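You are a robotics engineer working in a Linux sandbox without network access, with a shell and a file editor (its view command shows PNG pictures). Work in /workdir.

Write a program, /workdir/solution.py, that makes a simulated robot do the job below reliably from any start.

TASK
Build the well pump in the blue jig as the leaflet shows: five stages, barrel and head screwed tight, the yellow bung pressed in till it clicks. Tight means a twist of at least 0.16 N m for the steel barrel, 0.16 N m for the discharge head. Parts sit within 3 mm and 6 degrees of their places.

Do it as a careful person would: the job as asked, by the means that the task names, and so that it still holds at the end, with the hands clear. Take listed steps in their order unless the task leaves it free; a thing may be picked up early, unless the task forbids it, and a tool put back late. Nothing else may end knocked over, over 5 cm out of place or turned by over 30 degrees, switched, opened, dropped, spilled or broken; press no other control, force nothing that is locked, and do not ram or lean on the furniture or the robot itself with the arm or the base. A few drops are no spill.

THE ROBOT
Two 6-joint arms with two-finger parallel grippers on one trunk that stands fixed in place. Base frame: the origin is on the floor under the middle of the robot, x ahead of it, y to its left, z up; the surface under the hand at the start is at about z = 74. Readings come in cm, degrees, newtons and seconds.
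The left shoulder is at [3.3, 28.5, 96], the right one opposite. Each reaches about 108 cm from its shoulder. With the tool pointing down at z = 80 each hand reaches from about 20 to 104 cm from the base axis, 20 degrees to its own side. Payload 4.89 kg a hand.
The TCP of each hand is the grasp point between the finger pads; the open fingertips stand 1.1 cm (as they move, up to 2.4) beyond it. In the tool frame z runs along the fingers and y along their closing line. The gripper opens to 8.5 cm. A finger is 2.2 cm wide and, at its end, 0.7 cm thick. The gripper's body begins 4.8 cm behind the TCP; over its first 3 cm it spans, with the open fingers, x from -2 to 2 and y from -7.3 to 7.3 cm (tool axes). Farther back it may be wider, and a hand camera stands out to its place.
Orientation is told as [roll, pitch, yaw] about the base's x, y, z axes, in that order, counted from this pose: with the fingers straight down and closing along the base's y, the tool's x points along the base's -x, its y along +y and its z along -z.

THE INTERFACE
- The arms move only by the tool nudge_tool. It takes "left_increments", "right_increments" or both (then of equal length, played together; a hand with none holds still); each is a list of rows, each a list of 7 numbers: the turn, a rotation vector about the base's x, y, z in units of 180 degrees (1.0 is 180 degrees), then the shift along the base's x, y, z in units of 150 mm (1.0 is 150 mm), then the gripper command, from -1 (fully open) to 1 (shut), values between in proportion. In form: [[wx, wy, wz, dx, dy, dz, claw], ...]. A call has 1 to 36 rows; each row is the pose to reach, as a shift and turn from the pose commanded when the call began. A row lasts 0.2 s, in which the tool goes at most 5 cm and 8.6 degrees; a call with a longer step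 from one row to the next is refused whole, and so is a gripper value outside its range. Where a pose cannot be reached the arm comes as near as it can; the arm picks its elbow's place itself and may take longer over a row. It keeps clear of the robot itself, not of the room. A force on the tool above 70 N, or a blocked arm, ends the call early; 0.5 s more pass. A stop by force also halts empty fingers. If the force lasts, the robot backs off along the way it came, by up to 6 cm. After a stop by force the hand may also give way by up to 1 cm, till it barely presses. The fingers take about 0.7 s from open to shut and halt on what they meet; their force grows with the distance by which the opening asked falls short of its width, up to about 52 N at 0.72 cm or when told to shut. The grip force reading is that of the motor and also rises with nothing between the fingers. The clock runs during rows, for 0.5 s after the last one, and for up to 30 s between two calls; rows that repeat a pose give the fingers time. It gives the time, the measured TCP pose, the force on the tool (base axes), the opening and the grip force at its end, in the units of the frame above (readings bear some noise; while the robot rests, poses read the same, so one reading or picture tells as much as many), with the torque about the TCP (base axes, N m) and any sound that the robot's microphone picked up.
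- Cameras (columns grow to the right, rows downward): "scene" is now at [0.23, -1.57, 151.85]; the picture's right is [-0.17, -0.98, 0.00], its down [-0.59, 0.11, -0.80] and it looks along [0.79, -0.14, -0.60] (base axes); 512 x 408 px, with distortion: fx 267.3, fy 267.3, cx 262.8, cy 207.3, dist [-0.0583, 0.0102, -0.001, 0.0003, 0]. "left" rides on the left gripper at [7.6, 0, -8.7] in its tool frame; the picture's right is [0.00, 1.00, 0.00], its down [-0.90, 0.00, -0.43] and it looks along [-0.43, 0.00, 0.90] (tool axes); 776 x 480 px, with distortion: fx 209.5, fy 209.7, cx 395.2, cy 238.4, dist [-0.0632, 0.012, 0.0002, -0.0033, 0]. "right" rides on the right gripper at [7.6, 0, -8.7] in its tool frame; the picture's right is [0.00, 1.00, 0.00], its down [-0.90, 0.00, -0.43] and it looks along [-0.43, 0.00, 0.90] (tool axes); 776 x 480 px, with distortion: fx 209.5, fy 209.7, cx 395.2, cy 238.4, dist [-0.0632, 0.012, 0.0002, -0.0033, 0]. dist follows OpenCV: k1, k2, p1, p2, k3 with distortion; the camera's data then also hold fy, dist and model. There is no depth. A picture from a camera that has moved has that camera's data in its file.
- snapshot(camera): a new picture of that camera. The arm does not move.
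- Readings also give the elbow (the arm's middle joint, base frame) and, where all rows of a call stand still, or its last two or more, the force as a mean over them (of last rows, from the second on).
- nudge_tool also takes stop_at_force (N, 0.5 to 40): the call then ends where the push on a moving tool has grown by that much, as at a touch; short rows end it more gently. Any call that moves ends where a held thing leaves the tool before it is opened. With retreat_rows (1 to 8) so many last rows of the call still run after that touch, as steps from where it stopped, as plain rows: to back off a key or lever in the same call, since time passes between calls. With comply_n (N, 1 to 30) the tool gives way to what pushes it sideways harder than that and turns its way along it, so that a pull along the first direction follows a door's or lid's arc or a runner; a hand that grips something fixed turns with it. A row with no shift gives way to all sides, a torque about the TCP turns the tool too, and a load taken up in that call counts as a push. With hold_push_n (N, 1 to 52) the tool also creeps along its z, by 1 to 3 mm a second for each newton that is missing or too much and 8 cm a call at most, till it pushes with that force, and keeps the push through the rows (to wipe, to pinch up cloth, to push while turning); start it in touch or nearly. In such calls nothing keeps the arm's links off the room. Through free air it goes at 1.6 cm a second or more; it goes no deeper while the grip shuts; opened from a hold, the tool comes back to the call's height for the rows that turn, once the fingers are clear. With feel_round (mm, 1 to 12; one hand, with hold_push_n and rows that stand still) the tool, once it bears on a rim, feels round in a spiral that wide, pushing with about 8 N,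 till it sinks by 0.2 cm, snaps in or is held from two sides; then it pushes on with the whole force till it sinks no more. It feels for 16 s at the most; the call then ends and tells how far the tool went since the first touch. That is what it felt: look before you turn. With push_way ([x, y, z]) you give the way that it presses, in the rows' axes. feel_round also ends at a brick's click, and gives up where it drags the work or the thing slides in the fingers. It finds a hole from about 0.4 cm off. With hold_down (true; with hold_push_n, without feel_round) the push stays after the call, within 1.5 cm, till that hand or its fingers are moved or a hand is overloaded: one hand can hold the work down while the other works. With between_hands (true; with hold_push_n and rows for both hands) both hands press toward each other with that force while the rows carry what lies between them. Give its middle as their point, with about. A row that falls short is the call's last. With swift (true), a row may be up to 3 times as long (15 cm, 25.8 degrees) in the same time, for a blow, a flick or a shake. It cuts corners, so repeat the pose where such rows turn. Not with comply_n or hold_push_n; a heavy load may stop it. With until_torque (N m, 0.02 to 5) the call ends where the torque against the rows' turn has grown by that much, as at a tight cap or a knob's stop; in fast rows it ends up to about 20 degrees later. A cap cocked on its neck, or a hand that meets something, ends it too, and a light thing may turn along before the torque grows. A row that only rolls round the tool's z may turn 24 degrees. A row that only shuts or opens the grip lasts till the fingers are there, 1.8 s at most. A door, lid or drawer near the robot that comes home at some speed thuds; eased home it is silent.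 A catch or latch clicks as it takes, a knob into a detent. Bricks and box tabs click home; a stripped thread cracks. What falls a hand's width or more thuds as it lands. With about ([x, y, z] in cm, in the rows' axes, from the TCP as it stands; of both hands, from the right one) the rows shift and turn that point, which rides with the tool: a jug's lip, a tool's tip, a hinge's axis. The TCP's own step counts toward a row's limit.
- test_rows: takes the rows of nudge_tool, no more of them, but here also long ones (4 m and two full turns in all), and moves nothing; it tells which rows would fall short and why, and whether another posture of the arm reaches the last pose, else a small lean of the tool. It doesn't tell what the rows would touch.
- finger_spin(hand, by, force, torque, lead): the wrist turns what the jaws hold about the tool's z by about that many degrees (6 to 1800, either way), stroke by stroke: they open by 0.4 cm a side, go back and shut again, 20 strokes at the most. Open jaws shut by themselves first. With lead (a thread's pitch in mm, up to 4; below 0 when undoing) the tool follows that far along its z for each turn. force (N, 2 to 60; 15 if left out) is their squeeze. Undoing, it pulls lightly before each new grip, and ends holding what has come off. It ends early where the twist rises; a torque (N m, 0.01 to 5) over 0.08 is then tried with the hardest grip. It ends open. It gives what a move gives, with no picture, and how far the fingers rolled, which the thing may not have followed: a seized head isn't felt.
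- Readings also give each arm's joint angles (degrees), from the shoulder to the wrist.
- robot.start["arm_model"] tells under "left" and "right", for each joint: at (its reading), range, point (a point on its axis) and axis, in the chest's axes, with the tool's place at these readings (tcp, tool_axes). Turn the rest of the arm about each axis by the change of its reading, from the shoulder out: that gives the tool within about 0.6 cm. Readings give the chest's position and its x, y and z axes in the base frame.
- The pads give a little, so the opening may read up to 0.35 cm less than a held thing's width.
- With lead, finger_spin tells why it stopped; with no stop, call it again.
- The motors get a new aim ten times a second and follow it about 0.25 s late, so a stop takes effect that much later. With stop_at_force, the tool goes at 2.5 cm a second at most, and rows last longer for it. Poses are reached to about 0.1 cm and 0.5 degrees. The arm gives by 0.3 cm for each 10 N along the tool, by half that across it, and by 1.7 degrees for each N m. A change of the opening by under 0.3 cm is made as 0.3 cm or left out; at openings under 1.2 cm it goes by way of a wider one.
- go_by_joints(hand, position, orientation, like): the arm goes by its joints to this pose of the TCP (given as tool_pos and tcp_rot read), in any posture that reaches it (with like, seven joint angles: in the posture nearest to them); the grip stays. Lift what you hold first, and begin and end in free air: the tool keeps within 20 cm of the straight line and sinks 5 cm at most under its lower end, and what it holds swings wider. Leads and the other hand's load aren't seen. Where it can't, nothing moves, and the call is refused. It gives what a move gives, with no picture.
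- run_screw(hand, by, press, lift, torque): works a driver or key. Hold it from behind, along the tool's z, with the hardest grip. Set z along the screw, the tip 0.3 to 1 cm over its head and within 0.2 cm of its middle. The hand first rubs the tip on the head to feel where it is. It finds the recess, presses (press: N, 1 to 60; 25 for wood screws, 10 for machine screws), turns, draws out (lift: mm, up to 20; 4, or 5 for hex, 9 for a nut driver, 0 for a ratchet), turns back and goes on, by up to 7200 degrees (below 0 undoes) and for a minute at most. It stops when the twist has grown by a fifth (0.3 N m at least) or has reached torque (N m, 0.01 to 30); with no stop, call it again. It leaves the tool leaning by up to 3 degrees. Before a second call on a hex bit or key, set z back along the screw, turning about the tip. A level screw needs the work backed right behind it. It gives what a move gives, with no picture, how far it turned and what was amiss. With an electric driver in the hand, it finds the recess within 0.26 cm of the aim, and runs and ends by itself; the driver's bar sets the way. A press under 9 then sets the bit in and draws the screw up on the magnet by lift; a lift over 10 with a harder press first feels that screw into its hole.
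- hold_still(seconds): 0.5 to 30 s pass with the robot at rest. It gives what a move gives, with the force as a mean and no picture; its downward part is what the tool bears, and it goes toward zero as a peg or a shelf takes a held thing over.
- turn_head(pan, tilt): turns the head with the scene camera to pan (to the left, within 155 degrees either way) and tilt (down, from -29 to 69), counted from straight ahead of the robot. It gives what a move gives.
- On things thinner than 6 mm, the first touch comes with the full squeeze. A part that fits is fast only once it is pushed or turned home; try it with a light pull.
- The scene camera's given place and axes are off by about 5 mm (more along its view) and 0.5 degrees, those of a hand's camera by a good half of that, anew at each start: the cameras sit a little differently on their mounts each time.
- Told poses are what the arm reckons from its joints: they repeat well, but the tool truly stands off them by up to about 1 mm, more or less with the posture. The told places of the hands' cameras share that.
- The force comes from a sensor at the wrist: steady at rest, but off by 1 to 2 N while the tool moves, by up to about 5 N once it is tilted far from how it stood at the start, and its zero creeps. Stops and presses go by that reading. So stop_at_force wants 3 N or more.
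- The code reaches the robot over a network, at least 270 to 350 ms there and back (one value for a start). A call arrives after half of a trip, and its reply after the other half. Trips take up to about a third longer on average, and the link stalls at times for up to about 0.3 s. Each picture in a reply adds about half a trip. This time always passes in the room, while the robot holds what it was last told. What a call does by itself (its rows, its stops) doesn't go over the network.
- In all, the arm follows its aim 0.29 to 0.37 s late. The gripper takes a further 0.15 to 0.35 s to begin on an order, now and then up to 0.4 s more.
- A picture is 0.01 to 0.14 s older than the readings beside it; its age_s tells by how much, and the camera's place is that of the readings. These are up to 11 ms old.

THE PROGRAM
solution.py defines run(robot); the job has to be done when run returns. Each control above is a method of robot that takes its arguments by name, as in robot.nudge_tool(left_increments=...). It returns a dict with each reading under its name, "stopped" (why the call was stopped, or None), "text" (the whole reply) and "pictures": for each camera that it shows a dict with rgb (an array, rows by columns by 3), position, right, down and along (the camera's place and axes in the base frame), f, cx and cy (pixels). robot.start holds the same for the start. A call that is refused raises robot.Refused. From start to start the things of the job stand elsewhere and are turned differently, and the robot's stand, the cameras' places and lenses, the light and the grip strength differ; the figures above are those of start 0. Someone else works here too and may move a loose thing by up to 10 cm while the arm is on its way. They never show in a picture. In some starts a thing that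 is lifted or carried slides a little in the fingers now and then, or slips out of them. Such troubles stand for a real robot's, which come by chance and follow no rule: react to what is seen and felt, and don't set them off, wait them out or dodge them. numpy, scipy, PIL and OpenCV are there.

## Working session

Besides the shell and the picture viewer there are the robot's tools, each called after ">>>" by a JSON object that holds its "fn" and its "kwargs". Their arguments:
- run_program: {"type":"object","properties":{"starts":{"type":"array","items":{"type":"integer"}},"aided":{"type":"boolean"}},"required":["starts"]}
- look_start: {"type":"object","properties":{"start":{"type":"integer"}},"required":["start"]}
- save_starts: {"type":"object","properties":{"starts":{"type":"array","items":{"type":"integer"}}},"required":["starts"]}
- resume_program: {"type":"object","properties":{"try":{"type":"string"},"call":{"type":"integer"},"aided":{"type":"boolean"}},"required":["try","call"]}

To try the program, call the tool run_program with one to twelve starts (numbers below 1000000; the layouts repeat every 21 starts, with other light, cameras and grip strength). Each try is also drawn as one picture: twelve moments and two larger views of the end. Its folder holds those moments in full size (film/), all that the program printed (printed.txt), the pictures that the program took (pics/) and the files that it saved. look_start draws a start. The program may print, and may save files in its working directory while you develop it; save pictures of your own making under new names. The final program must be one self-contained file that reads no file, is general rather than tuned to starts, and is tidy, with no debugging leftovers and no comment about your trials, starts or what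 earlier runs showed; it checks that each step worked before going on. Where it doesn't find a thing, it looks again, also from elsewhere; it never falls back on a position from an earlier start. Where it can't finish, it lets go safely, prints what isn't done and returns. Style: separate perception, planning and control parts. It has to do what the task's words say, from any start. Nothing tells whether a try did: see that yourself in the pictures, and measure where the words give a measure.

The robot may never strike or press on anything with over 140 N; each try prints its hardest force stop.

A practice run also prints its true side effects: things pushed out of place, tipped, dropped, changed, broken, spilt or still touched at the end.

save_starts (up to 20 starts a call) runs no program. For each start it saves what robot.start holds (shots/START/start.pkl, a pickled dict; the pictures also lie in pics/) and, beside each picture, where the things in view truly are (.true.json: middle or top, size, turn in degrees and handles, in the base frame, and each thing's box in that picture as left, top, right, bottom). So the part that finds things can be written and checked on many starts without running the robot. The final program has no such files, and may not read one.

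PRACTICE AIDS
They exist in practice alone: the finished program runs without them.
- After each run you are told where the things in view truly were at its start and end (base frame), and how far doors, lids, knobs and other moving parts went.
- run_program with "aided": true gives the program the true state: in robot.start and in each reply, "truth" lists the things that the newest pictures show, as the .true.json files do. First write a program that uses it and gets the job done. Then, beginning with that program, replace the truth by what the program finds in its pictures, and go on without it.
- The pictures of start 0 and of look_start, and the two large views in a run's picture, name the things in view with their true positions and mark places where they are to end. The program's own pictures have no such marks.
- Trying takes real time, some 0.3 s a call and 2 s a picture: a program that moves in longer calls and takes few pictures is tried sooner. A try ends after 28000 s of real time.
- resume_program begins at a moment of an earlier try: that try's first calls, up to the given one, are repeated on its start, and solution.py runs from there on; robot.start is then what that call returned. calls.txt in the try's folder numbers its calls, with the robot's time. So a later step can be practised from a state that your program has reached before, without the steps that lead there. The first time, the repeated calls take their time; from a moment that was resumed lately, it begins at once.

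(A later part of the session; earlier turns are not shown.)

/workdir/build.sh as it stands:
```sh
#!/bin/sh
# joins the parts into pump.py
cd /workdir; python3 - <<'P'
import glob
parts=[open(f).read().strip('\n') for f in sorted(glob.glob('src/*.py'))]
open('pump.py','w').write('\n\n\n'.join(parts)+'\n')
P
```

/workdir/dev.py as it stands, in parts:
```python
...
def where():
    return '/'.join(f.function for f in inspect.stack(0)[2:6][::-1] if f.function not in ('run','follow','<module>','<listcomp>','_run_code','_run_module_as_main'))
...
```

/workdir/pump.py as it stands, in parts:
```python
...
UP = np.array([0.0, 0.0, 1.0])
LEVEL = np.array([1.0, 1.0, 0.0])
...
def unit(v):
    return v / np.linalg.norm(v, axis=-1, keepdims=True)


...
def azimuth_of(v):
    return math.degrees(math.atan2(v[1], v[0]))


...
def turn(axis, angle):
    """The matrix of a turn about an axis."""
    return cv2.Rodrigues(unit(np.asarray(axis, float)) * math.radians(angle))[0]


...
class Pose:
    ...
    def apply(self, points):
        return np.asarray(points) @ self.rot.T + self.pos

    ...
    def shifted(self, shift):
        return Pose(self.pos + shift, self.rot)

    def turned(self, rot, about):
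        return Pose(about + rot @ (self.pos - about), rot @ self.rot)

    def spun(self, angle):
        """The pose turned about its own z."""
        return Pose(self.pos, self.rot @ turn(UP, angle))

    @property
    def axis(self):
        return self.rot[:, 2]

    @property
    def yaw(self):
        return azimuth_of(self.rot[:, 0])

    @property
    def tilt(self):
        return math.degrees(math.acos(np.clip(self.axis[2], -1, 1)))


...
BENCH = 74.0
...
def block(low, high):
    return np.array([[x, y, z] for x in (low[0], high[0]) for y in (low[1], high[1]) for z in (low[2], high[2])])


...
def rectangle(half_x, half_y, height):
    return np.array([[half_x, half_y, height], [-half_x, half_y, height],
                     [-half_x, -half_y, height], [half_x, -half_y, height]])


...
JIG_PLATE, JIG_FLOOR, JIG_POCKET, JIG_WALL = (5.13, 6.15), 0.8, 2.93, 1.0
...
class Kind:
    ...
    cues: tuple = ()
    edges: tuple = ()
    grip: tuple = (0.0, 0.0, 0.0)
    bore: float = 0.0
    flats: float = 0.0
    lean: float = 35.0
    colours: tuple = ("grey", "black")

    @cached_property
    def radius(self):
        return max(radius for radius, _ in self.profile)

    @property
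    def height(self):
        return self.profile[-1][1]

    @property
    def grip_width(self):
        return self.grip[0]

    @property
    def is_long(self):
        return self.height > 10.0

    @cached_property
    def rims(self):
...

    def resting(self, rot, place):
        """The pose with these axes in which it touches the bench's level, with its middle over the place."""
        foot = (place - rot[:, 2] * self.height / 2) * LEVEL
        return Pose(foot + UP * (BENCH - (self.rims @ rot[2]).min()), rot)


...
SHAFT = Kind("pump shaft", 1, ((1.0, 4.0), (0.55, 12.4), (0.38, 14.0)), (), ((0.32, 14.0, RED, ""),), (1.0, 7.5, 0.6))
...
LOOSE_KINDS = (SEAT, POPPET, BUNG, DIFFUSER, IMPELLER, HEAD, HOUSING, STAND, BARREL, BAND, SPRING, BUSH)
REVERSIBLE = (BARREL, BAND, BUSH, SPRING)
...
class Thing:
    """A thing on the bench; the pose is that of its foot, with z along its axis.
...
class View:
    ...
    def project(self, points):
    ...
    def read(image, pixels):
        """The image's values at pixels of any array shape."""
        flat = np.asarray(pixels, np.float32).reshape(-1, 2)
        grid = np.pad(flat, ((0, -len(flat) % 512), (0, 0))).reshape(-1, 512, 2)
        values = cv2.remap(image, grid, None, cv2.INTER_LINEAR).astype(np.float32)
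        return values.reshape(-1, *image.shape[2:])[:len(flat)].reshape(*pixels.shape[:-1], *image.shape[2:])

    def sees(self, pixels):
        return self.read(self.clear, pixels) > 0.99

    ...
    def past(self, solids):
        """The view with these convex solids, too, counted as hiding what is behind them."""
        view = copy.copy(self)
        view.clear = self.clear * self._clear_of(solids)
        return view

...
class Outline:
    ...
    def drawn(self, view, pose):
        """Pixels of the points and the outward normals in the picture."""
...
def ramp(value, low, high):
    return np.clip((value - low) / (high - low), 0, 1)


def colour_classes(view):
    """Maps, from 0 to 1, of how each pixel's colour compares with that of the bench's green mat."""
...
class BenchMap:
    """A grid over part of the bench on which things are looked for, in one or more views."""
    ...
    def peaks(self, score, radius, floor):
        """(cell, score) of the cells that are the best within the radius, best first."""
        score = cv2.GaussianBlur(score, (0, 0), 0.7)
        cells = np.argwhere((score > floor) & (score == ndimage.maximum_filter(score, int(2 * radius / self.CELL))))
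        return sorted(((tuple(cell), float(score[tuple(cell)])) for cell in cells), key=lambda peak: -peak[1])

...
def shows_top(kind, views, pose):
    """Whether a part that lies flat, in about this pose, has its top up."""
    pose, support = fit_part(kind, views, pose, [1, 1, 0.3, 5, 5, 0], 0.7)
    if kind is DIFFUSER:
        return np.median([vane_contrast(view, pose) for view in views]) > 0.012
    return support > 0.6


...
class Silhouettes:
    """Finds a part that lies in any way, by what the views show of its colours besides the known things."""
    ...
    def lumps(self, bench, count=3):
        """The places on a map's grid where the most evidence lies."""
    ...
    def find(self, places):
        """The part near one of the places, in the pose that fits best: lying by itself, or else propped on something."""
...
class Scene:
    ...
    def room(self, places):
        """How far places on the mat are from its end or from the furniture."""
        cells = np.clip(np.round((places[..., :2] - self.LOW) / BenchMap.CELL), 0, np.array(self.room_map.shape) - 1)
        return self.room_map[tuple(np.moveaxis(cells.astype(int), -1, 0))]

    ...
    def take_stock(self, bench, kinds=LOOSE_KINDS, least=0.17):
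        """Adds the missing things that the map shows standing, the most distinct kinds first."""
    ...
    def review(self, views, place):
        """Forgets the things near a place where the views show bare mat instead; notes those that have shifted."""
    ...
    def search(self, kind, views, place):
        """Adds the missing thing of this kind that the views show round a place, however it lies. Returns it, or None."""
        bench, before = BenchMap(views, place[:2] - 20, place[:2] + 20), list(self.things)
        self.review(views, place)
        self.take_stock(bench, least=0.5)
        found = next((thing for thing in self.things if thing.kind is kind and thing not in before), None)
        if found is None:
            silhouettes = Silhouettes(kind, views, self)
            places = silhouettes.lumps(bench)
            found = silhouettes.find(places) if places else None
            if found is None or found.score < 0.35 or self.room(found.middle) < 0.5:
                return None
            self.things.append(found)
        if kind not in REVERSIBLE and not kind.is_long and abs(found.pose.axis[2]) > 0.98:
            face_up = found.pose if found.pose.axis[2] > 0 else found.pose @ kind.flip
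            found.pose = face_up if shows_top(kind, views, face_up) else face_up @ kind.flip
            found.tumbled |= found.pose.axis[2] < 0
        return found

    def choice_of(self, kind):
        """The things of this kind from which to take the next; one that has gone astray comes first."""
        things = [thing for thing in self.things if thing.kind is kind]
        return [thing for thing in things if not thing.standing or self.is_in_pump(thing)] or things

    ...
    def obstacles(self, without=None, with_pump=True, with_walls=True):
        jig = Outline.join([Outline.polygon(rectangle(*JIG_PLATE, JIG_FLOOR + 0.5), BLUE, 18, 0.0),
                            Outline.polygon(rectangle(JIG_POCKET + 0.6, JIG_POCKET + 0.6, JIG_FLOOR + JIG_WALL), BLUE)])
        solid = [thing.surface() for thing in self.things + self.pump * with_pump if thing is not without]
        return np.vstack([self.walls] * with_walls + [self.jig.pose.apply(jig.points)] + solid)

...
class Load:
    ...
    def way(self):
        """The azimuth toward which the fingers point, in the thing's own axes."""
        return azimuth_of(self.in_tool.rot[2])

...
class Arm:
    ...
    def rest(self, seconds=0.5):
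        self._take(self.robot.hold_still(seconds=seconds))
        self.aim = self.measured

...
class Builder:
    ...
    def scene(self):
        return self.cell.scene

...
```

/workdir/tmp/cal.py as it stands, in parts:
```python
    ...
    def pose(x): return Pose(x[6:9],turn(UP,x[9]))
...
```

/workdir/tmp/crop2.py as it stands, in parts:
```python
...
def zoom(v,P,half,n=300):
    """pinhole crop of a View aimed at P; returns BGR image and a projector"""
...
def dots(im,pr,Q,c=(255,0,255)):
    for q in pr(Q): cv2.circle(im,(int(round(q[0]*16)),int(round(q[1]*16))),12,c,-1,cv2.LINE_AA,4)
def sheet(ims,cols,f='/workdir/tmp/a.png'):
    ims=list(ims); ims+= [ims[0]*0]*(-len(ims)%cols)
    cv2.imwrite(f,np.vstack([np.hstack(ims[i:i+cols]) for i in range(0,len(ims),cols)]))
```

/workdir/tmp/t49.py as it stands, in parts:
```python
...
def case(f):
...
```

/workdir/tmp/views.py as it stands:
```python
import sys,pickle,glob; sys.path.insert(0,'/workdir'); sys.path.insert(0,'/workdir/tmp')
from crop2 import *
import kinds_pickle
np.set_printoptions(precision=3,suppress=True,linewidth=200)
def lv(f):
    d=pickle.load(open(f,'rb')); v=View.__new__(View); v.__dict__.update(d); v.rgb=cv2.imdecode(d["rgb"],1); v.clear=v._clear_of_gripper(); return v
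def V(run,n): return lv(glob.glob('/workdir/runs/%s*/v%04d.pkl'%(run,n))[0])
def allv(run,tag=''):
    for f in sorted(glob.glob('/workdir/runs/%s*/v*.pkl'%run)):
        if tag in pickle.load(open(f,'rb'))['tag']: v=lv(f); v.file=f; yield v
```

```bash
cd /workdir; cat tmp/s0.txt tmp/s1.txt | sed 's/array(//; s/\]), /] /' | sort -t_ -k1,1n -k2,2n > tmp/s.txt; python3 - <<'P'
import re
good=0
for l in open('/workdir/tmp/s.txt'):
    m=re.search(r"est \(\[.*?\] (\d+), ([\d.]+), '(.)'\) true \(\[.*?\], (\d+), .*err ([\d.]+)",l)
    if m:
        a,b=int(m[1]),int(m[4]); rev=any(w in l for w in ('band','bush','spring','barrel'))
        if float(m[5])<0.6 and (abs(a-b)<13 or rev and abs(180-a-b)<13): good+=1; continue
    if 'est None true None' in l: continue
    print(l.rstrip()[:150])
print(good)
P
```

```text
42_157 e spring w0 1s est ([81.6, 11.9, 74.8] 0, 0.85, 'S') true None err -1.0
42_193 mp shaft w1 1s est None true ([71.5, -1.5, 74.8], 93, 'd13') err -1.0
42_291 impeller w2 2s est ([76.5,  4. , 75.1] 152, 0.89, 'T') true ([80.1, 3.0, 92.1], 0, 'd5') err 17.4
42_323 diffuser w2 2s est ([ 73.6, -11. ,  75. ] 0, 0.54, 'T') true ([66.6, -34.1, 75.0], 0, 'd29') err 24.1
42_342 diffuser w2 2s est None true ([66.6, -34.1, 75.0], 0, 'd41') err -1.0
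42_475 lve seat w2 0s est None true ([65.9, 0.0, 75.0], 0, 'd29') err -1.0
42_533 l barrel w2 2s est ([86.5,  6.4, 77. ] 90, 0.47, 'T') true None err -1.0
42_574 ner band w2 2s est ([90.8,  9.3, 76.1] 23, 0.78, 'T') true ([81.1, -26.0, 75.0], 0, 'd12') err 36.6
43_199 low bung w0 1s est ([103.6,  -3.3,  75.4] 125, 0.79, 'T') true None err -1.0
43_372  housing w2 1s est None true ([79.8, -8.1, 76.6], 0, 'd26') err -1.0
43_391  housing w2 1s est None true ([79.8, -8.1, 76.6], 0, 'd26') err -1.0
43_410  housing w2 1s est None true ([79.8, -8.1, 76.6], 0, 'd24') err -1.0
43_430  housing w2 1s est None true ([79.8, -8.1, 76.6], 0, 'd26') err -1.0
43_450  housing w2 1s est None true ([79.8, -8.1, 76.6], 0, 'd25') err -1.0
43_470  housing w2 1s est None true ([79.8, -8.1, 76.6], 0, 'd26') err -1.0
43_501 mp shaft w0 1s est ([61.4, -8.5, 74.8] 93, 0.36, 'T') true ([45.9, 9.7, 0.8], 93, 'd36') err 77.8
43_522 mp shaft w3 1s est ([81.9, -9.8, 76.9] 111, 0.36, 'T') true ([45.9, 9.7, 0.8], 93, 'd23') err 86.4
43_542 mp shaft w2 1s est ([67.1, -3.6, 74.8] 93, 0.36, 'T') true ([45.9, 9.7, 0.8], 93, 'd14') err 78.2
43_573 lve seat w2 2s est ([82.5, 13.1, 75.4] 155, 0.76, 'T') true ([82.6, 13.2, 75.7], 16, 'd3') err 0.4
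43_593 lve seat w3 0s est None true ([82.6, 13.2, 75.7], 16, 'd24') err -1.0
43_613 lve seat w0 0s est None true ([82.6, 13.2, 75.7], 16, 'd57') err -1.0
43_668 lve seat w2 0s est None true ([82.6, 13.2, 75.7], 16, 'd32') err -1.0
43_699 diffuser w3 0s est ([85.5, -5.2, 75. ] 180, 0.7, 'T') true ([85.4, -5.1, 75.0], 0, 'd3') err 0.2
43_730 ner band w3 2s est ([91.8, -5.4, 77.1] 62, 0.66, 'T') true ([78.9, -14.7, 76.9], 90, 'd15') err 16.0
43_775 diffuser w3 1s est ([ 83.5, -21.5,  75. ] 180, 0.8, 'T') true ([83.4, -21.4, 75.0], 0, 'd9') err 0.1
44_325 low bung w0 0s est ([ 73.5, -23.4,  75. ] 0, 0.96, 'S') true None err -1.0
44_391 mp shaft w0 1s est None true ([84.5, 4.9, 82.0], 0, 'd1') err -1.0
44_423 diffuser w1 1s est ([ 80.5, -18.8,  75. ] 180, 0.58, 'T') true ([80.5, -18.5, 76.0], 24, 'd13') err 1.1
44_470 l barrel w3 2s est ([ 80.1, -23.6,  77. ] 90, 0.48, 'T') true None err -1.0
44_488 l barrel w3 2s est ([ 78.3, -21. ,  77. ] 90, 0.69, 'T') true ([78.7, -22.0, 78.9], 90, 'd3') err 2.2
44_506 l barrel w1 2s est ([ 78.5, -21.3,  77. ] 90, 0.68, 'T') true ([78.7, -22.0, 78.9], 90, 'd1') err 2.0
44_524 l barrel w1 2s est ([ 78.5, -21.3,  77. ] 90, 0.68, 'T') true ([78.7, -22.0, 78.9], 90, 'd1') err 2.1
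44_542 l barrel w1 3s est ([ 78.5, -21.3,  77. ] 90, 0.67, 'T') true ([78.8, -22.0, 78.9], 90, 'd1') err 2.0
44_610 e poppet w1 1s est ([81.9,  9.3, 75.5] 150, 0.86, 'T') true ([81.8, 9.1, 74.9], 0, 'd10') err 0.6
44_666 e poppet w1 1s est None true ([81.8, 9.1, 74.9], 0, 'd52') err -1.0
44_687 e poppet w0 0s est None true ([81.8, 9.1, 74.9], 0, 'd47') err -1.0
44_706 e poppet w1 1s est None true ([81.8, 9.1, 74.9], 0, 'd55') err -1.0
44_790 impeller w0 1s est ([73.8, 38.6, 75.1] 152, 0.93, 'T') true ([73.7, 38.6, 74.8], 180, 'd2') err 0.3
44_846 mp shaft w1 1s est None true ([77.1, 1.6, 75.5], 99, 'd44') err -1.0
44_866 mp shaft w1 1s est None true ([77.1, 1.6, 75.5], 99, 'd34') err -1.0
44_886 mp shaft w1 1s est None true ([77.1, 1.6, 75.5], 99, 'd24') err -1.0
44_906 mp shaft w0 2s est ([76.3,  1.1, 76.4] 96, 0.61, 'T') true ([77.1, 1.6, 75.5], 99, 'd26') err 1.3
44_926 mp shaft w1 2s est ([77.8,  1.9, 75.4] 87, 0.52, 'T') true ([77.1, 1.6, 75.5], 99, 'd1') err 0.7
44_964 nze bush w3 1s est ([74.6, -6.5, 74.8] 90, 0.52, 'T') true ([79.9, 10.7, 74.7], 90, 'd3') err 18.0
44_994 lve seat w4 3s est ([85. , 10.3, 75. ] 0, 0.91, 'T') true ([85.2, 10.3, 76.1], 27, 'd5') err 1.1
44_1052 rge head w3 1s est ([ 91.3, -11.7,  76.1] 180, 0.79, 'T') true None err -1.0
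44_1078 rge head w0 1s est ([ 94.8, -14.9,  76.1] 180, 0.85, 'T') true None err -1.0
44_1102 rge head w0 1s est ([ 94.5, -15.3,  76.1] 180, 0.85, 'T') true None err -1.0
44_1126 rge head w0 1s est ([ 94.3, -14.9,  76.1] 180, 0.86, 'T') true None err -1.0
44_1152 rge head w0 1s est ([ 93.1, -13.2,  76.1] 180, 0.82, 'T') true None err -1.0
45_276 nze bush w0 1s est None true ([62.1, -5.2, 74.7], 90, 'd22') err -1.0
45_336 low bung w0 1s est ([64.6, -3.7, 75. ] 0, 0.98, 'S') true None err -1.0
45_368 mp shaft w0 2s est None true ([76.7, 11.5, 74.8], 93, 'd6') err -1.0
45_387 mp shaft w0 2s est None true ([76.7, 11.5, 74.8], 93, 'd4') err -1.0
45_466 ner band w0 3s est ([ 82.5, -10.3,  77.1] 59, 0.44, 'T') true ([82.2, -9.3, 82.2], 0, 'd0') err 5.2
45_486 ner band w1 2s est None true ([82.2, -9.3, 82.2], 0, 'd27') err -1.0
45_508 ner band w1 1s est None true ([82.2, -9.3, 82.2], 0, 'd24') err -1.0
45_527 ner band w1 2s est None true ([82.2, -9.3, 82.2], 0, 'd26') err -1.0
45_546 ner band w1 2s est None true ([82.2, -9.3, 82.2], 0, 'd25') err -1.0
45_565 ner band w1 2s est None true ([82.2, -9.3, 82.2], 0, 'd26') err -1.0
45_585 ner band w1 3s est None true ([82.2, -9.3, 82.2], 0, 'd24') err -1.0
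45_615 rge head w1 3s est ([ 77.2, -24.2,  76.2] 0, 0.44, 'T') true None err -1.0
45_664  housing w1 3s est ([82.3,  8.8, 76.6] 0, 0.73, 'T') true ([82.1, 9.2, 77.6], 5, 'd0') err 1.1
45_684  housing w2 4s est None true ([82.1, 9.2, 77.6], 5, 'd34') err -1.0
45_703  housing w1 3s est None true ([82.1, 9.2, 77.6], 5, 'd32') err -1.0
45_722  housing w1 3s est None true ([82.1, 9.2, 77.6], 5, 'd32') err -1.0
45_741  housing w1 3s est None true ([82.1, 9.2, 77.6], 5, 'd32') err -1.0
45_760  housing w1 2s est None true ([82.1, 9.2, 77.6], 5, 'd32') err -1.0
45_779  housing w1 2s est None true ([82.1, 9.2, 77.6], 5, 'd32') err -1.0
45_868 e poppet w2 2s est ([ 89.8, -15.3,  75. ] 180, 0.49, 'T') true ([89.3, -14.8, 75.2], 166, 'd11') err 0.7
46_174 diffuser w1 0s est ([76. , -2.4, 75. ] 180, 0.74, 'T') true ([70.1, -8.6, 77.0], 94, 'd16') err 8.8
46_205 mp shaft w0 1s est ([90.6, 14.9, 75.1] 90, 0.66, 'T') true ([94.5, 30.0, 81.4], 0, 'd16') err 16.8
46_233 rge head w2 1s est ([ 97. , -21.8,  76.9] 107, 0.54, 'T') true None err -1.0
47_235 e spring w0 1s est ([72. ,  7.1, 74.8] 0, 0.96, 'S') true None err -1.0
47_266 lve seat w0 0s est ([82.4,  9.4, 75. ] 0, 0.96, 'S') true ([82.4, 9.4, 75.0], 180, 'd0') err 0.0
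47_298 l barrel w1 2s est ([78.6,  0.6, 77. ] 90, 0.71, 'T') true None err -1.0
47_330 e poppet w2 1s est None true ([97.8, 20.9, 75.6], 117, 'd21') err -1.0
47_349 e poppet w2 0s est None true ([97.8, 20.9, 75.6], 117, 'd33') err -1.0
47_368 e poppet w2 1s est ([98.4, 21.4, 75. ] 180, 0.36, 'T') true ([97.8, 20.9, 75.6], 117, 'd25') err 1.0
47_387 e poppet w1 0s est None true ([97.8, 20.9, 75.6], 117, 'd33') err -1.0
47_406 e poppet w2 2s est None true ([97.8, 20.9, 75.6], 117, 'd25') err -1.0
47_425 e poppet w1 0s est None true ([97.8, 20.9, 75.6], 117, 'd33') err -1.0
47_444 e poppet w2 2s est ([98.4, 21.3, 75. ] 180, 0.37, 'T') true ([97.8, 20.9, 75.6], 117, 'd25') err 1.0
47_478  housing w2 2s est ([76.8, -4.9, 76.6] 180, 0.76, 'T') true ([82.7, 9.8, 76.6], 0, 'd4') err 15.9
47_566 ner band w3 2s est ([83.1, 12.5, 76.2] 26, 0.76, 'T') true ([83.7, -10.8, 76.2], 25, 'd2') err 23.3
47_598 mp shaft w4 1s est ([78.7, -3.5, 74.8] 93, 0.53, 'T') true ([87.3, 11.2, 75.3], 88, 'd5') err 17.0
47_617 mp shaft w3 1s est ([87.7, 13.1, 75.2] 89, 0.58, 'T') true ([87.3, 11.2, 75.3], 88, 'd20') err 1.9
47_637 mp shaft w0 0s est None true ([87.3, 11.2, 75.3], 88, 'd57') err -1.0
47_692 mp shaft w4 1s est ([79.6,  8.2, 75.1] 96, 0.38, 'T') true ([87.3, 11.2, 75.3], 88, 'd9') err 8.2
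47_756 impeller w4 2s est ([78.3, -9.5, 75.1] 152, 0.75, 'T') true ([82.5, 4.8, 76.5], 13, 'd1') err 15.0
47_774 impeller w5 2s est ([ 77.8, -10.2,  75.1] 152, 0.76, 'T') true ([82.5, 4.8, 76.5], 13, 'd5') err 15.8
47_793 impeller w2 2s est ([86.8,  7.4, 75.1] 152, 0.67, 'T') true ([86.9, 6.7, 76.5], 20, 'd20') err 1.6
47_812 impeller w5 2s est ([ 78.3, -10.7,  75.1] 152, 0.75, 'T') true ([82.4, 4.8, 76.5], 13, 'd5') err 16.1
47_831 impeller w1 2s est ([77.7, -4.1, 75.1] 152, 0.7, 'T') true ([82.4, 4.8, 76.5], 13, 'd16') err 10.1
47_900 nze bush w6 2s est None true ([98.7, 4.6, 76.6], 0, 'd14') err -1.0
48_212 e spring w0 2s est ([108.4, -23.6,  75.6] 90, 0.59, 'T') true ([75.8, -6.1, 75.6], 90, 'd9') err 37.0
48_233 e spring w0 1s est None true ([75.8, -6.1, 75.6], 90, 'd34') err -1.0
48_269 mp shaft w1 1s est None true ([83.2, -1.1, 81.0], 0, 'd5') err -1.0
48_331 diffuser w2 0s est ([ 81.6, -21.7,  75. ] 180, 0.68, 'T') true ([81.6, -21.7, 75.0], 0, 'd3') err 0.0
48_362 low bung w2 2s est ([ 83.7, -25.4,  75. ] 180, 0.72, 'T') true None err -1.0
48_388 low bung w0 0s est ([ 82.5, -43.7,  75. ] 0, 0.99, 'S') true None err -1.0
48_418 lve seat w3 1s est ([ 83.9, -20.3,  75.4] 155, 0.94, 'T') true ([84.1, -20.0, 76.1], 28, 'd5') err 0.8
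48_446 lve seat w2 0s est None true ([83.6, 7.4, 72.7], 180, 'd5') err -1.0
48_478 l barrel w3 1s est ([ 84.9, -33.9,  77. ] 90, 0.93, 'S') true None err -1.0
48_587 ner band w2 2s est None true ([82.9, -15.1, 76.0], 22, 'd0') err -1.0
48_618 diffuser w3 1s est ([ 80.6, -19.5,  75. ] 0, 0.52, 'T') true ([80.6, -19.9, 77.0], 1, 'd1') err 2.1
48_703 rge head w2 2s est ([ 82.7, -23.7,  76.2] 0, 0.52, 'T') true None err -1.0
49_261 low bung w0 1s est ([ 83.9, -44. ,  75. ] 0, 0.83, 'T') true None err -1.0
49_294 mp shaft w1 1s est None true ([82.2, 9.2, 81.0], 0, 'd0') err -1.0
49_314 mp shaft w1 1s est ([71.5, -1.6, 74.8] 93, 0.37, 'T') true ([82.2, 9.2, 81.0], 0, 'd15') err 16.4
49_342 rge head w1 2s est None true ([68.3, -15.8, 2.9], 103, 'd6') err -1.0
49_362 rge head w2 2s est ([72.2,  2.7, 76.1] 180, 0.45, 'T') true ([68.3, -15.8, 2.9], 103, 'd17') err 75.6
49_381 rge head w2 2s est ([72.2,  2.8, 76.1] 180, 0.45, 'T') true ([68.3, -15.8, 2.9], 103, 'd19') err 75.7
49_401 rge head w0 0s est None true ([68.3, -15.8, 2.9], 103, 'd12') err -1.0
49_456 rge head w2 2s est ([72.2,  2.7, 76.1] 180, 0.44, 'T') true None err -1.0
49_475 rge head w2 2s est ([72.2,  2.8, 76.1] 180, 0.45, 'T') true None err -1.0
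49_494 rge head w2 2s est ([72.1,  2.8, 76.1] 180, 0.44, 'T') true None err -1.0
49_514 rge head w0 0s est None true ([68.3, -15.8, 2.9], 103, 'd12') err -1.0
49_574 e spring w3 2s est ([72. , -5. , 75.7] 43, 0.42, 'T') true ([78.6, 11.2, 75.7], 90, 'd9') err 17.5
49_593 e spring w4 3s est ([74. ,  3.9, 75.6] 90, 0.45, 'T') true ([78.6, 11.2, 75.7], 90, 'd18') err 8.6
49_612 e spring w3 3s est ([72. , -5.1, 75.8] 49, 0.51, 'T') true ([78.6, 11.2, 75.7], 90, 'd9') err 17.6
49_631 e spring w3 2s est ([74.3,  3.8, 75.6] 90, 0.35, 'T') true ([78.6, 11.2, 75.7], 90, 'd18') err 8.6
49_650 e spring w3 4s est ([72. ,  4.1, 75.6] 90, 0.69, 'T') true ([78.6, 11.2, 75.7], 90, 'd8') err 9.7
49_670 e spring w2 2s est ([69. ,  1.3, 75.8] 47, 0.55, 'T') true ([78.6, 11.2, 75.7], 90, 'd6') err 13.7
49_689 e spring w3 2s est ([72.6,  3.8, 75.8] 50, 0.38, 'T') true ([78.6, 11.2, 75.7], 90, 'd22') err 9.5
49_785 lve seat w3 0s est ([83.8, 20.3, 75. ] 0, 0.66, 'S') true ([83.9, 20.2, 75.0], 180, 'd15') err 0.1
49_813 diffuser w0 0s est ([77.4, -7.9, 75. ] 180, 0.58, 'T') true ([77.5, -8.1, 75.6], 165, 'd5') err 0.7
49_902 l barrel w2 1s est ([89. , 12.4, 77. ] 90, 0.99, 'S') true None err -1.0
49_952 ner band w1 2s est None true ([83.8, -3.4, 76.8], 173, 'd2') err -1.0
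49_971 ner band w1 2s est None true ([83.8, -3.4, 76.8], 173, 'd14') err -1.0
49_1025 ner band w0 1s est None true ([83.8, -3.4, 76.8], 173, 'd68') err -1.0
49_1044 ner band w0 1s est None true ([83.8, -3.4, 76.8], 173, 'd70') err -1.0
49_1063 ner band w0 1s est None true ([83.8, -3.4, 76.8], 173, 'd72') err -1.0
49_1083 ner band w0 0s est None true ([83.8, -3.4, 76.8], 173, 'd50') err -1.0
49_1137 ner band w0 1s est None true ([83.8, -3.4, 76.8], 173, 'd68') err -1.0
49_1156 ner band w0 1s est None true ([83.8, -3.4, 76.8], 173, 'd71') err -1.0
49_1175 ner band w0 1s est None true ([83.8, -3.4, 76.8], 173, 'd72') err -1.0
50_355 lve seat w0 1s est ([84.1, 14.6, 75. ] 0, 0.87, 'T') true ([84.3, 14.6, 75.9], 19, 'd3') err 0.9
50_403 nze bush w0 0s est ([100.6,  15.6,  74.7] 0, 0.67, 'S') true ([81.8, 14.0, 85.8], 0, 'd0') err 21.9
50_430 e poppet w1 0s est ([80.1, 39.2, 74.9] 0, 0.94, 'S') true ([78.7, 43.9, 74.9], 0, 'd18') err 4.9
50_460 e spring w1 1s est ([80.5, 13. , 74.8] 0, 0.62, 'S') true None err -1.0
50_491 diffuser w0 1s est ([ 82. , -27.7,  75. ] 0, 0.79, 'S') true ([79.7, -31.1, 75.0], 0, 'd13') err 4.1
50_576 impeller w1 1s est ([83.7, 10.9, 74.8] 180, 0.67, 'T') true ([65.8, 44.8, 74.8], 0, 'd39') err 38.3
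50_607  housing w1 1s est ([82.4, 18.4, 76.6] 0, 0.97, 'S') true ([76.1, 17.6, 76.6], 0, 'd7') err 6.4
50_655 mp shaft w2 1s est ([76.8, 16.2, 74.8] 93, 0.42, 'T') true ([94.5, 30.0, 81.4], 0, 'd21') err 23.4
50_704 mp shaft w2 1s est None true ([94.5, 30.0, 81.4], 0, 'd24') err -1.0
51_277  housing w2 2s est None true ([82.8, 8.3, 77.4], 19, 'd2') err -1.0
51_308 low bung w1 0s est ([ 78.6, -17.2,  75. ] 0, 0.98, 'S') true None err -1.0
51_342 mp shaft w3 1s est None true ([82.2, 9.3, 86.3], 0, 'd0') err -1.0
51_408 l barrel w1 2s est ([ 84.1, -16.2,  77. ] 90, 0.46, 'T') true None err -1.0
51_653 mp shaft w2 1s est ([85. , 13.9, 77.6] 117, 0.36, 'T') true ([49.9, 20.1, 0.8], 93, 'd38') err 84.7
49
```

```bash
cd /workdir; cat > tmp/t50.py <<'P'
import sys; sys.path.insert(0,'/workdir/tmp')
from t49 import *
ims=[]
for c in sys.argv[1:]:
    r,n=c.split('_'); f=glob.glob('runs/*_start%s/search_%s.pkl'%(r,n))[-1]
    s,kind,place,views,mine,wrong=case(f); s.review(views,place); bench=BenchMap(views,place[:2]-20,place[:2]+20); s.take_stock(bench,[k for k in LOOSE_KINDS if k is not kind],0.5)
    S=Silhouettes(kind,views,s); places=S.lumps(bench); th=S.find(places) if places else None
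    print(c,kind.name,places,th and (th.middle,th.pose.tilt,th.score),[(t['centre'],t['tilt']) for t in mine])
    P=np.array(mine[0]['centre']) if mine else th.middle
    half=max(kind.radius*2,kind.height*0.7)
    for v,e in list(zip(views,S.evidence))[:3]:
        im,pr=zoom(v,P,half,200); 
        if th: dots(im,pr,th.pose.apply(kind.rims).reshape(-1,3))
        cv2.putText(im,c,(2,12),0,0.4,(0,255,255)); ims.append(im)
        w=copy.copy(v); w.rgb=np.dstack([np.clip(-e,0,1)*255,np.clip(e,0,1)*255,np.clip(e,0,1)*255]).astype(np.uint8); ims.append(zoom(w,P,half,200)[0])
    ims+=[ims[0]*0]*(-len(ims)%6)
sheet(ims,6)
P
python3 tmp/t50.py 42_193 45_368 45_387 44_926 44_488 48_587
```

```text
42_193 pump shaft [array([69.371,  1.537, 74.   ], dtype=float32)] (array([71.058, -1.275, 74.842]), 93.0, np.float64(0.3255763089829392)) [([71.5, -1.5, 74.8], 93)]
45_368 pump shaft [array([80.854, 12.638, 74.   ], dtype=float32), array([62.254, -3.862, 74.   ], dtype=float32)] (array([81.979, 12.638, 74.842]), 93.0, np.float64(0.20888281983078216)) [([76.7, 11.5, 74.8], 93)]
45_387 pump shaft [array([81.179, 12.55 , 74.   ], dtype=float32), array([60.479, -5.45 , 74.   ], dtype=float32)] (array([82.117, 12.55 , 74.842]), 93.0, np.float64(0.20605898731587213)) [([76.7, 11.5, 74.8], 93)]
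44_926 pump shaft [array([80.006,  2.788, 74.   ], dtype=float32), array([73.706, 17.188, 74.   ], dtype=float32)] (array([77.756,  1.85 , 75.381]), 87.05763431164331, np.float64(0.5228946180340658)) [([77.1, 1.6, 75.5], 99)]
44_488 steel barrel [array([ 74.595, -16.924,  74.   ], dtype=float32), array([ 82.095, -23.524,  74.   ], dtype=float32), array([ 82.095, -43.924,  74.   ], dtype=float32)] (array([ 78.345, -21.049,  77.   ]), 90.0, np.float64(0.6863406475200878)) [([78.7, -22.0, 78.9], 90)]
48_587 strainer band [array([75.445, -4.85 , 74.   ], dtype=float32), array([95.246, -2.45 , 74.   ], dtype=float32), array([86.245, -2.45 , 74.   ], dtype=float32)] (array([75.352, -4.709, 77.   ]), 90.0, np.float64(0.24783382437926518)) [([82.9, -15.1, 76.0], 22)]
```

View /workdir/tmp/a.png

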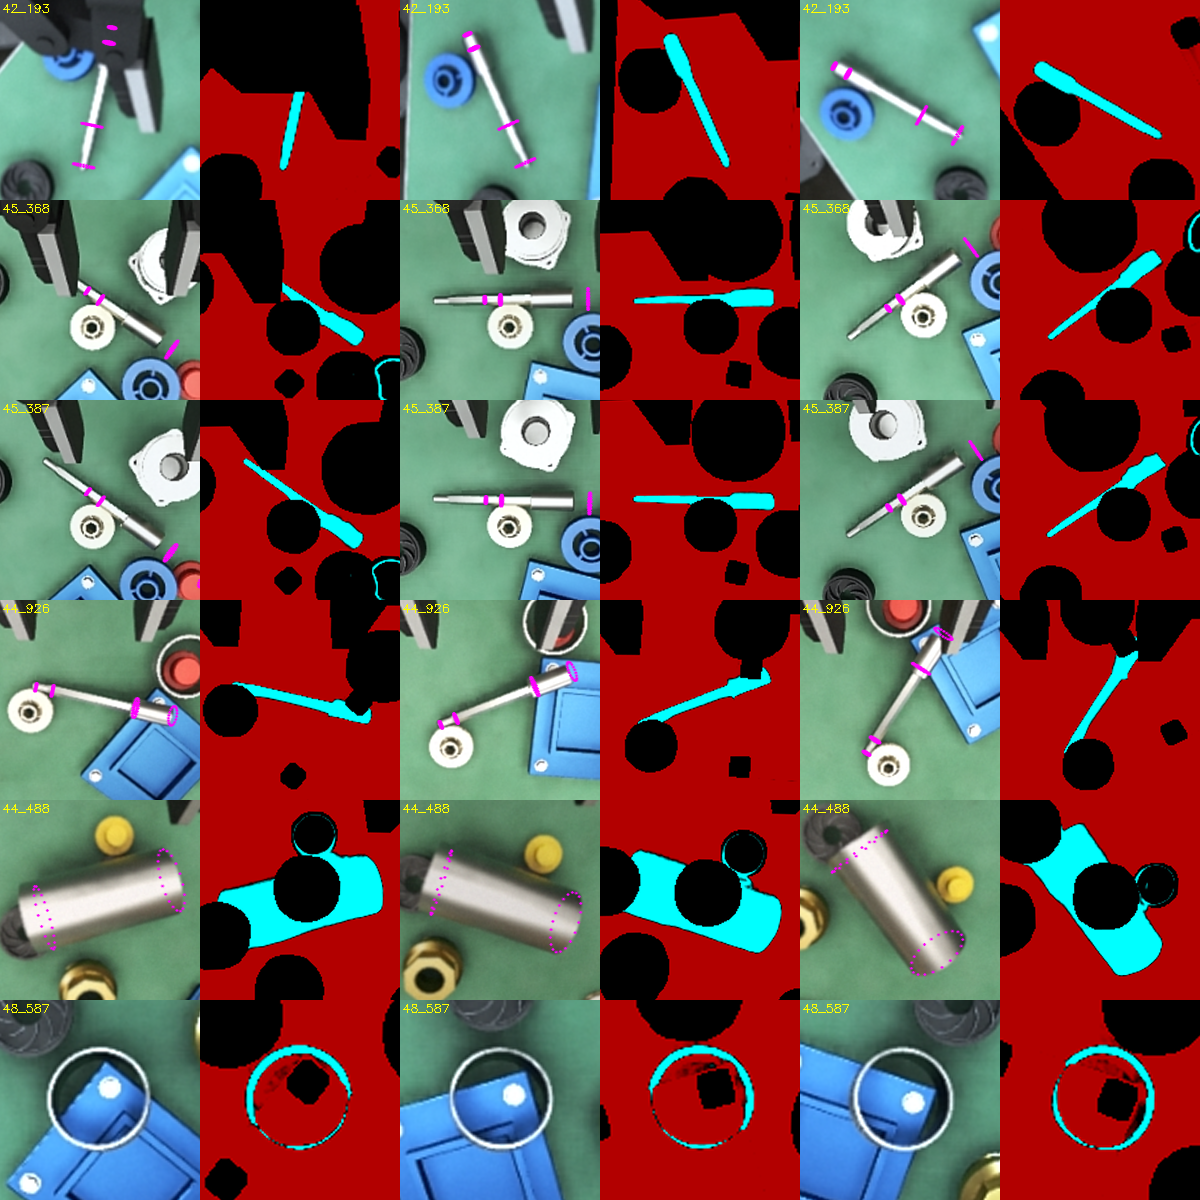

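```bash
cd /workdir; python3 - <<'P'
p='src/b_shapes.py'; s=open(p).read()
a=s.index("    @cached_property\n    def rests("); b=s.index("    def resting(")
s=s[:a]+'''    @cached_property
    def rests(self):
        """The tilts at which it can lie by itself: on a side of its section's hull, with its bulk over that side."""
        section = self.rims[:, [0, 10, 20, 30]][..., [0, 2]]
        bulk = np.average(section.mean(1), 0, np.ptp(section[..., 0], axis=1) ** 2 * np.ptp(section[..., 1], axis=1))
        corners = section.reshape(-1, 2)[ConvexHull(section.reshape(-1, 2)).vertices]
        return sorted({round(math.degrees(math.acos(unit(b - a)[0]))) for a, b in zip(corners, np.roll(corners, -1, 0))
                       if min((bulk - a) @ unit(b - a), (b - bulk) @ unit(b - a)) > 0.2})

'''+s[b:]
s=s.replace('''    @cached_property
    def rims(self):''','''    @property
    def is_flat(self):
        return self.height < self.radius

    @cached_property
    def rims(self):''')
open(p,'w').write(s)

open('src/c3b_shadow.py','w').write('''def silhouette(kind, drawn, size):
    """A mask of the part, from 0 to 255; drawn(points) gives the pixels of points in the part's axes."""
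    def fill(pixels, value):
        cv2.fillConvexPoly(mask, cv2.convexHull((pixels * 16).astype(np.int32)), value, cv2.LINE_AA, 4)

    mask = np.zeros(size, np.uint8)
    for pixels in drawn(kind.rims):
        fill(pixels, 255)
    if kind.bore:
        ends = drawn(kind.rims[0] * [kind.bore / kind.radius, kind.bore / kind.radius, 1]).astype(np.float32)
        area, hole = cv2.intersectConvexConvex(*map(cv2.convexHull, np.split(ends, 2)))
        if area > 1:
            fill(hole[:, 0], 0)
    return mask


class Silhouettes:
    """Finds a part that lies in any way, by what a map's views show of its colours besides the known things."""

    def __init__(self, kind, bench, scene):
        self.kind, self.bench, self.views = kind, bench, bench.views
        self.evidence = [self._evidence(view, scene) for view in self.views]
        self.supports = scene.obstacles(with_walls=False)

    def _evidence(self, view, scene):
        """From 1 where a pixel may show the part to -0.7 where it shows mat or jig; 0 where it cannot tell."""
        def beside(things, solids=()):
            return view.past([t.pose.apply(rims * [1.06, 1.06, 1]) for t in things for rims in t.kind.rims] + [*solids]).clear

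        classes, jig, known = colour_classes(view), scene.jig.pose, scene.things + scene.pump
        plate = [jig.apply(np.vstack([rectangle(*np.add(JIG_PLATE, 0.15), z) for z in (0.0, JIG_FLOOR)]))]
        bolts = [jig.apply(corner + block((-0.7, -0.7, 0), (0.7, 0.7, 0.5)))
                 for corner in rectangle(*np.subtract(JIG_PLATE, 1.0), JIG_FLOOR)]
        own = sum(classes[name] * beside([t for t in known if name in t.kind.colours], plate if name == "blue" else bolts)
                  for name in self.kind.colours)
        ground = np.maximum(classes["bench"], classes["blue"] * (1 - beside([], plate)) * ("blue" not in self.kind.colours))
        on_mat = cv2.fillPoly(np.zeros(own.shape, np.uint8), [view.project(scene.mat).round().astype(np.int32)], 1)
        return (np.minimum(own, 1 - ground) - 0.7 * ground * beside(known)) * on_mat

    def layer(self, height):
        """The evidence on the map's grid at that height over the bench, from the views that look down on it."""
        cells = self.bench.cells + UP * height
        weights = np.array([ramp(unit(view.camera.pos - cells)[..., 2], 0.5, 0.85) * view.sees(view.project(cells))
                            for view in self.views])
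        seen = np.array([view.read(evidence, view.project(cells)) for view, evidence in zip(self.views, self.evidence)])
        return (np.sum(seen * weights, 0) / np.maximum(weights.sum(0), 1.0)).astype(np.float32)

    def guesses(self, tilts):
        """Poses with these tilts in which the part's plan covers much evidence, best first."""
        kind, bench, found = self.kind, self.bench, []
        half = math.ceil((math.hypot(kind.radius, kind.height / 2) + 0.8) / bench.CELL)
        for tilt in tilts:
            layer = None
            for azimuth in np.arange(0, 360, 6.0 if kind.is_long else 30.0) if tilt % 180 else [0.0]:
                pose = kind.resting(turn(UP, azimuth) @ turn([0, 1, 0], tilt), np.zeros(3))
                layer = self.layer(pose.apply(UP * kind.height / 2)[2] - BENCH) if layer is None else layer
                plan = silhouette(kind, lambda p: pose.apply(p)[..., 1::-1] / bench.CELL + half, (2 * half + 1,) * 2)
                around = cv2.dilate(plan, np.ones((5, 5), np.uint8)) - plan
                score = cv2.filter2D(layer, -1, plan / 255) - 0.5 * cv2.filter2D(np.maximum(layer, 0), -1, around / 255)
                found += [(value, pose.shifted(bench.cells[cell] * LEVEL)) for cell, value in bench.peaks(score, 4.0, 0.0)[:3]]
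        return [pose for _, pose in sorted(found, key=lambda guess: -guess[0])]

    def places(self, count=4):
        """The likeliest places of the part, well apart."""
        places = []
        for pose in self.guesses(self.kind.rests):
            middle = pose.apply(UP * self.kind.height / 2)
            places += [middle] * all(np.linalg.norm(middle - other) > 10.0 for other in places)
        return places[:count]

    def overlap(self, pose):
        """How much evidence the part covers in this pose, less what sticks out round it, and its area; in cm2."""
        kind, total, area = self.kind, 0.0, 0.0
        for view, evidence in zip(self.views, self.evidence):
            scale = view.focal[0] / np.linalg.norm(pose.apply(UP * kind.height / 2) - view.camera.pos)
            rims = view.project(pose.apply(kind.rims))
            margin = math.ceil(0.35 * scale)
            low = np.maximum(rims.min((0, 1)).astype(int) - margin - 1, 0)
            high = np.maximum(rims.max((0, 1)).astype(int) + margin + 2, 0)
            window = evidence[low[1]:high[1], low[0]:high[0]]
            if window.size:
                mask = silhouette(kind, lambda p: view.project(pose.apply(p)) - low, window.shape)
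                around = cv2.dilate(mask, np.ones((2 * margin + 1,) * 2, np.uint8)) - mask
                total += (np.vdot(mask, window) - np.vdot(around, np.maximum(window, 0))) / (255 * scale ** 2)
                area += np.sum(mask * np.where(window == 0, 0.4, 1.0)) / (255 * scale ** 2)
        return total, area

    def support_near(self, place):
        """How high over the bench the things reach on which a part at that place could rest."""
        near = np.linalg.norm((self.supports - place)[:, :2], axis=1) < max(self.kind.radius, self.kind.height / 2) + 0.3
        return self.supports[near, 2].max(initial=BENCH) - BENCH

    def climb(self, pose, steps, propped):
        """Improves a pose by single moves; only a propped part may tilt and rise. Returns (merit, pose)."""
        def rated(rot, place, rise):
            return self.overlap(kind.resting(rot, place).shifted(UP * rise))[0], rot, place, rise

        kind, ways = self.kind, np.vstack([np.eye(3), -np.eye(3)])
        best = rated(pose.rot, pose.apply(UP * kind.height / 2), max(pose.apply(kind.rims)[..., 2].min() - BENCH, 0.0))
        for step in steps:
            angle = math.degrees(step / max(kind.radius, kind.height / 2))
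            own = ways @ turn(UP, azimuth_of(best[1][:, 2])).T
            moves = [(np.eye(3), way * step) for way in own if propped or abs(way[2]) < 0.5]
            moves += [(turn(way, angle), np.zeros(3)) for way in own if propped or abs(way[2]) > 0.5]
            for _ in range(5):
                before = best
                for spin, shift in moves:
                    _, rot, place, rise = best
                    if -1e-6 < rise + shift[2] < self.support_near(place + shift) + 1e-6:
                        best = max(best, rated(spin @ rot, place + shift, rise + shift[2]), key=lambda guess: guess[0])
                if best is before:
                    break
        return best[0], kind.resting(best[1], best[2]).shifted(UP * best[3])

    def best_fit(self, starts, propped):
        guesses = sorted((self.climb(pose, [0.5], propped) for pose in starts), key=lambda guess: -guess[0])
        return max((self.climb(pose, [0.25, 0.12, 0.06], propped) for _, pose in guesses[:4]), key=lambda guess: guess[0])

    def find(self):
        """The part in the pose that fits best, lying by itself or else propped on something; or None."""
        kind = self.kind
        starts = [pose for tilt in kind.rests for pose in self.guesses([tilt])[:6]]
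        if not starts:
            return None
        merit, pose = self.best_fit(starts, False)
        support = self.support_near(pose.apply(UP * kind.height / 2))
        if support:
            starts = [pose, pose.shifted(UP * min(support, 2.0))] + ([] if kind.is_long else self.guesses([25, 155])[:8])
            propped = self.best_fit(starts, True)
            pose = propped[1] if propped[0] > 1.05 * merit else pose
        cover, area = self.overlap(pose)
        return Thing(kind, pose, cover / max(area, 1.0), kind in REVERSIBLE, tumbled=True)
''')
p='src/c4_scene.py'; s=open(p).read()
a=s.index("        if found is None:\n            silhouettes"); b=s.index("    def choice_of(")
s=s[:a]+'''        if found is None:
            found = Silhouettes(kind, bench, self).find()
            if found is None or found.score < 0.3 or self.room(found.middle) < 0.5:
                return None
            self.things.append(found)
        face_up = found.pose if found.pose.axis[2] > 0 else found.pose @ kind.flip
        if kind in REVERSIBLE or (kind.is_flat and face_up.tilt < 45.0):
            found.pose = face_up
        if kind not in REVERSIBLE and face_up.tilt < 1.0 and face_up.pos[2] < BENCH + 0.05:
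            found.pose = face_up if shows_top(kind, views, face_up) else face_up @ kind.flip
            found.tumbled |= found.pose.axis[2] < 0
        return found

'''+s[b:]
open(p,'w').write(s)
p='src/c3_fit.py'; s=open(p).read()
s=s.replace("pose, [1, 1, 0.3, 5, 5, 0], 0.7)","pose, [1, 1, 0, 0, 0, 0], 0.7)")
open(p,'w').write(s)
P
./build.sh; python3 -c "
from pump import *
for k in LOOSE_KINDS+(SHAFT,): print(k.name,k.rests)"
sed -i 's/S=Silhouettes(kind,views,s); places=S.lumps(bench); th=S.find(places) if places else None/S=Silhouettes(kind,bench,s); places=None; t0=time.time(); th=S.find(); places=round(time.time()-t0,1)/' tmp/t50.py;  python3 tmp/t50.py 42_193 45_368 45_387 44_926 44_488 48_587 43_573 48_418 44_423 44_994 50_355 47_330 48_212 51_277 45_664 47_566 47_598
```

```text
valve seat [0, 90, 180]
valve poppet [0, 113, 180]
yellow bung [0, 125, 180]
diffuser [0, 90, 180]
impeller [0, 90, 180]
discharge head [0, 107, 180]
suction housing [0, 103, 180]
shaft stand [0, 90, 180]
steel barrel [0, 90, 180]
strainer band [0, 90, 180]
valve spring [0, 90, 180]
bronze bush [0, 90, 180]
pump shaft [0, 93, 180]
42_193 pump shaft 0.5 (array([102.481, -18.875,  81.   ]), 180.0, np.float64(0.5893629568360357)) [([71.5, -1.5, 74.8], 93)]
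45_368 pump shaft 0.6 (array([76.668, 11.379, 74.842]), 93.0, np.float64(0.44641250935248034)) [([76.7, 11.5, 74.8], 93)]
45_387 pump shaft 0.6 (array([76.738, 11.364, 74.842]), 93.0, np.float64(0.437805267407134)) [([76.7, 11.5, 74.8], 93)]
44_926 pump shaft 0.7 (array([77.316,  1.475, 74.842]), 93.0, np.float64(0.6316181928916645)) [([77.1, 1.6, 75.5], 99)]
44_488 steel barrel 0.7 (array([ 79.186, -21.802,  77.   ]), 90.0, np.float64(0.8456814330611317)) [([78.7, -22.0, 78.9], 90)]
48_587 strainer band 1.0 (array([87.808, -1.758, 76.014]), 158.5918827091265, np.float64(0.2346967651147042)) [([82.9, -15.1, 76.0], 22)]
43_573 valve seat 0.6 (array([82.562, 13.19 , 75.   ]), 180.0, np.float64(0.8345750421746224)) [([82.6, 13.2, 75.7], 16)]
48_418 valve seat 0.7 (array([ 83.819, -20.259,  75.   ]), 180.0, np.float64(0.9311274131315204)) [([84.1, -20.0, 76.1], 28)]
44_423 diffuser 0.8 (array([ 80.435, -18.776,  74.975]), 0.0, np.float64(0.5807729222123356)) [([80.5, -18.5, 76.0], 24)]
44_994 valve seat 0.5 (array([84.979, 10.268, 75.   ]), 180.0, np.float64(0.9152852862580849)) [([85.2, 10.3, 76.1], 27)]
50_355 valve seat 0.6 (array([84.074, 14.583, 75.   ]), 180.0, np.float64(0.8896313656943814)) [([84.3, 14.6, 75.9], 19)]
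47_330 valve poppet 0.7 (array([98.241, 21.42 , 74.95 ]), 0.0, np.float64(0.3113485022835844)) [([97.8, 20.9, 75.6], 117)]
48_212 valve spring 1.1 (array([108.409, -23.444,  75.791]), 102.56585559253224, np.float64(0.6702406782466216)) [([75.8, -6.1, 75.6], 90)]
51_277 suction housing 1.0 (array([82.74 , 14.874, 77.26 ]), 103.0, np.float64(0.22039876688842824)) [([82.8, 8.3, 77.4], 19)]
45_664 suction housing 0.9 (array([82.241,  8.805, 76.6  ]), 0.0, np.float64(0.7348703611086389)) [([82.1, 9.2, 77.6], 5)]
47_566 strainer band 1.1 (array([83.294, 10.361, 77.   ]), 90.0, np.float64(0.6933258379296864)) [([83.7, -10.8, 76.2], 25)]
47_598 pump shaft 0.6 (array([78.735, -3.307, 74.842]), 93.0, np.float64(0.5375544452706859)) [([87.3, 11.2, 75.3], 88)]
```

```bash
cd /workdir; sed -i 's/(b - bulk) @ unit(b - a)) > 0.2})/(b - bulk) @ unit(b - a)) > 0.04 * self.height + 0.1})/' src/b_shapes.py; ./build.sh; cat > tmp/t51.py <<'P'
import sys; sys.path.insert(0,'/workdir/tmp')
from t49 import *
ims=[]
for c,P,half in (('42_193',(102.5,-18.9,77),12),('48_212',(108.4,-23.4,75),12),('45_368',(79,12,74.8),4),('48_212',(75.8,-6.1,75.6),5)):
    r,n=c.split('_'); f=glob.glob('runs/*_start%s/search_%s.pkl'%(r,n))[-1]
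    s,kind,place,views,mine,wrong=case(f); print(place)
    bench=BenchMap(views,place[:2]-20,place[:2]+20); S=Silhouettes(kind,bench,s)
    for v,e in list(zip(views,S.evidence))[1:3]:
        im,pr=zoom(v,P,half,300); ims.append(im)
        w=copy.copy(v); w.rgb=np.dstack([np.clip(-e,0,1)*255,np.clip(e,0,1)*255,np.clip(e,0,1)*255]).astype(np.uint8); ims.append(zoom(w,P,half,300)[0])
sheet(ims,4)
P
python3 tmp/t51.py
```

```text
[84.571 -1.263 95.245]
[84.513 -5.664 94.319]
[82.254  9.238 93.216]
[84.513 -5.664 94.319]
```

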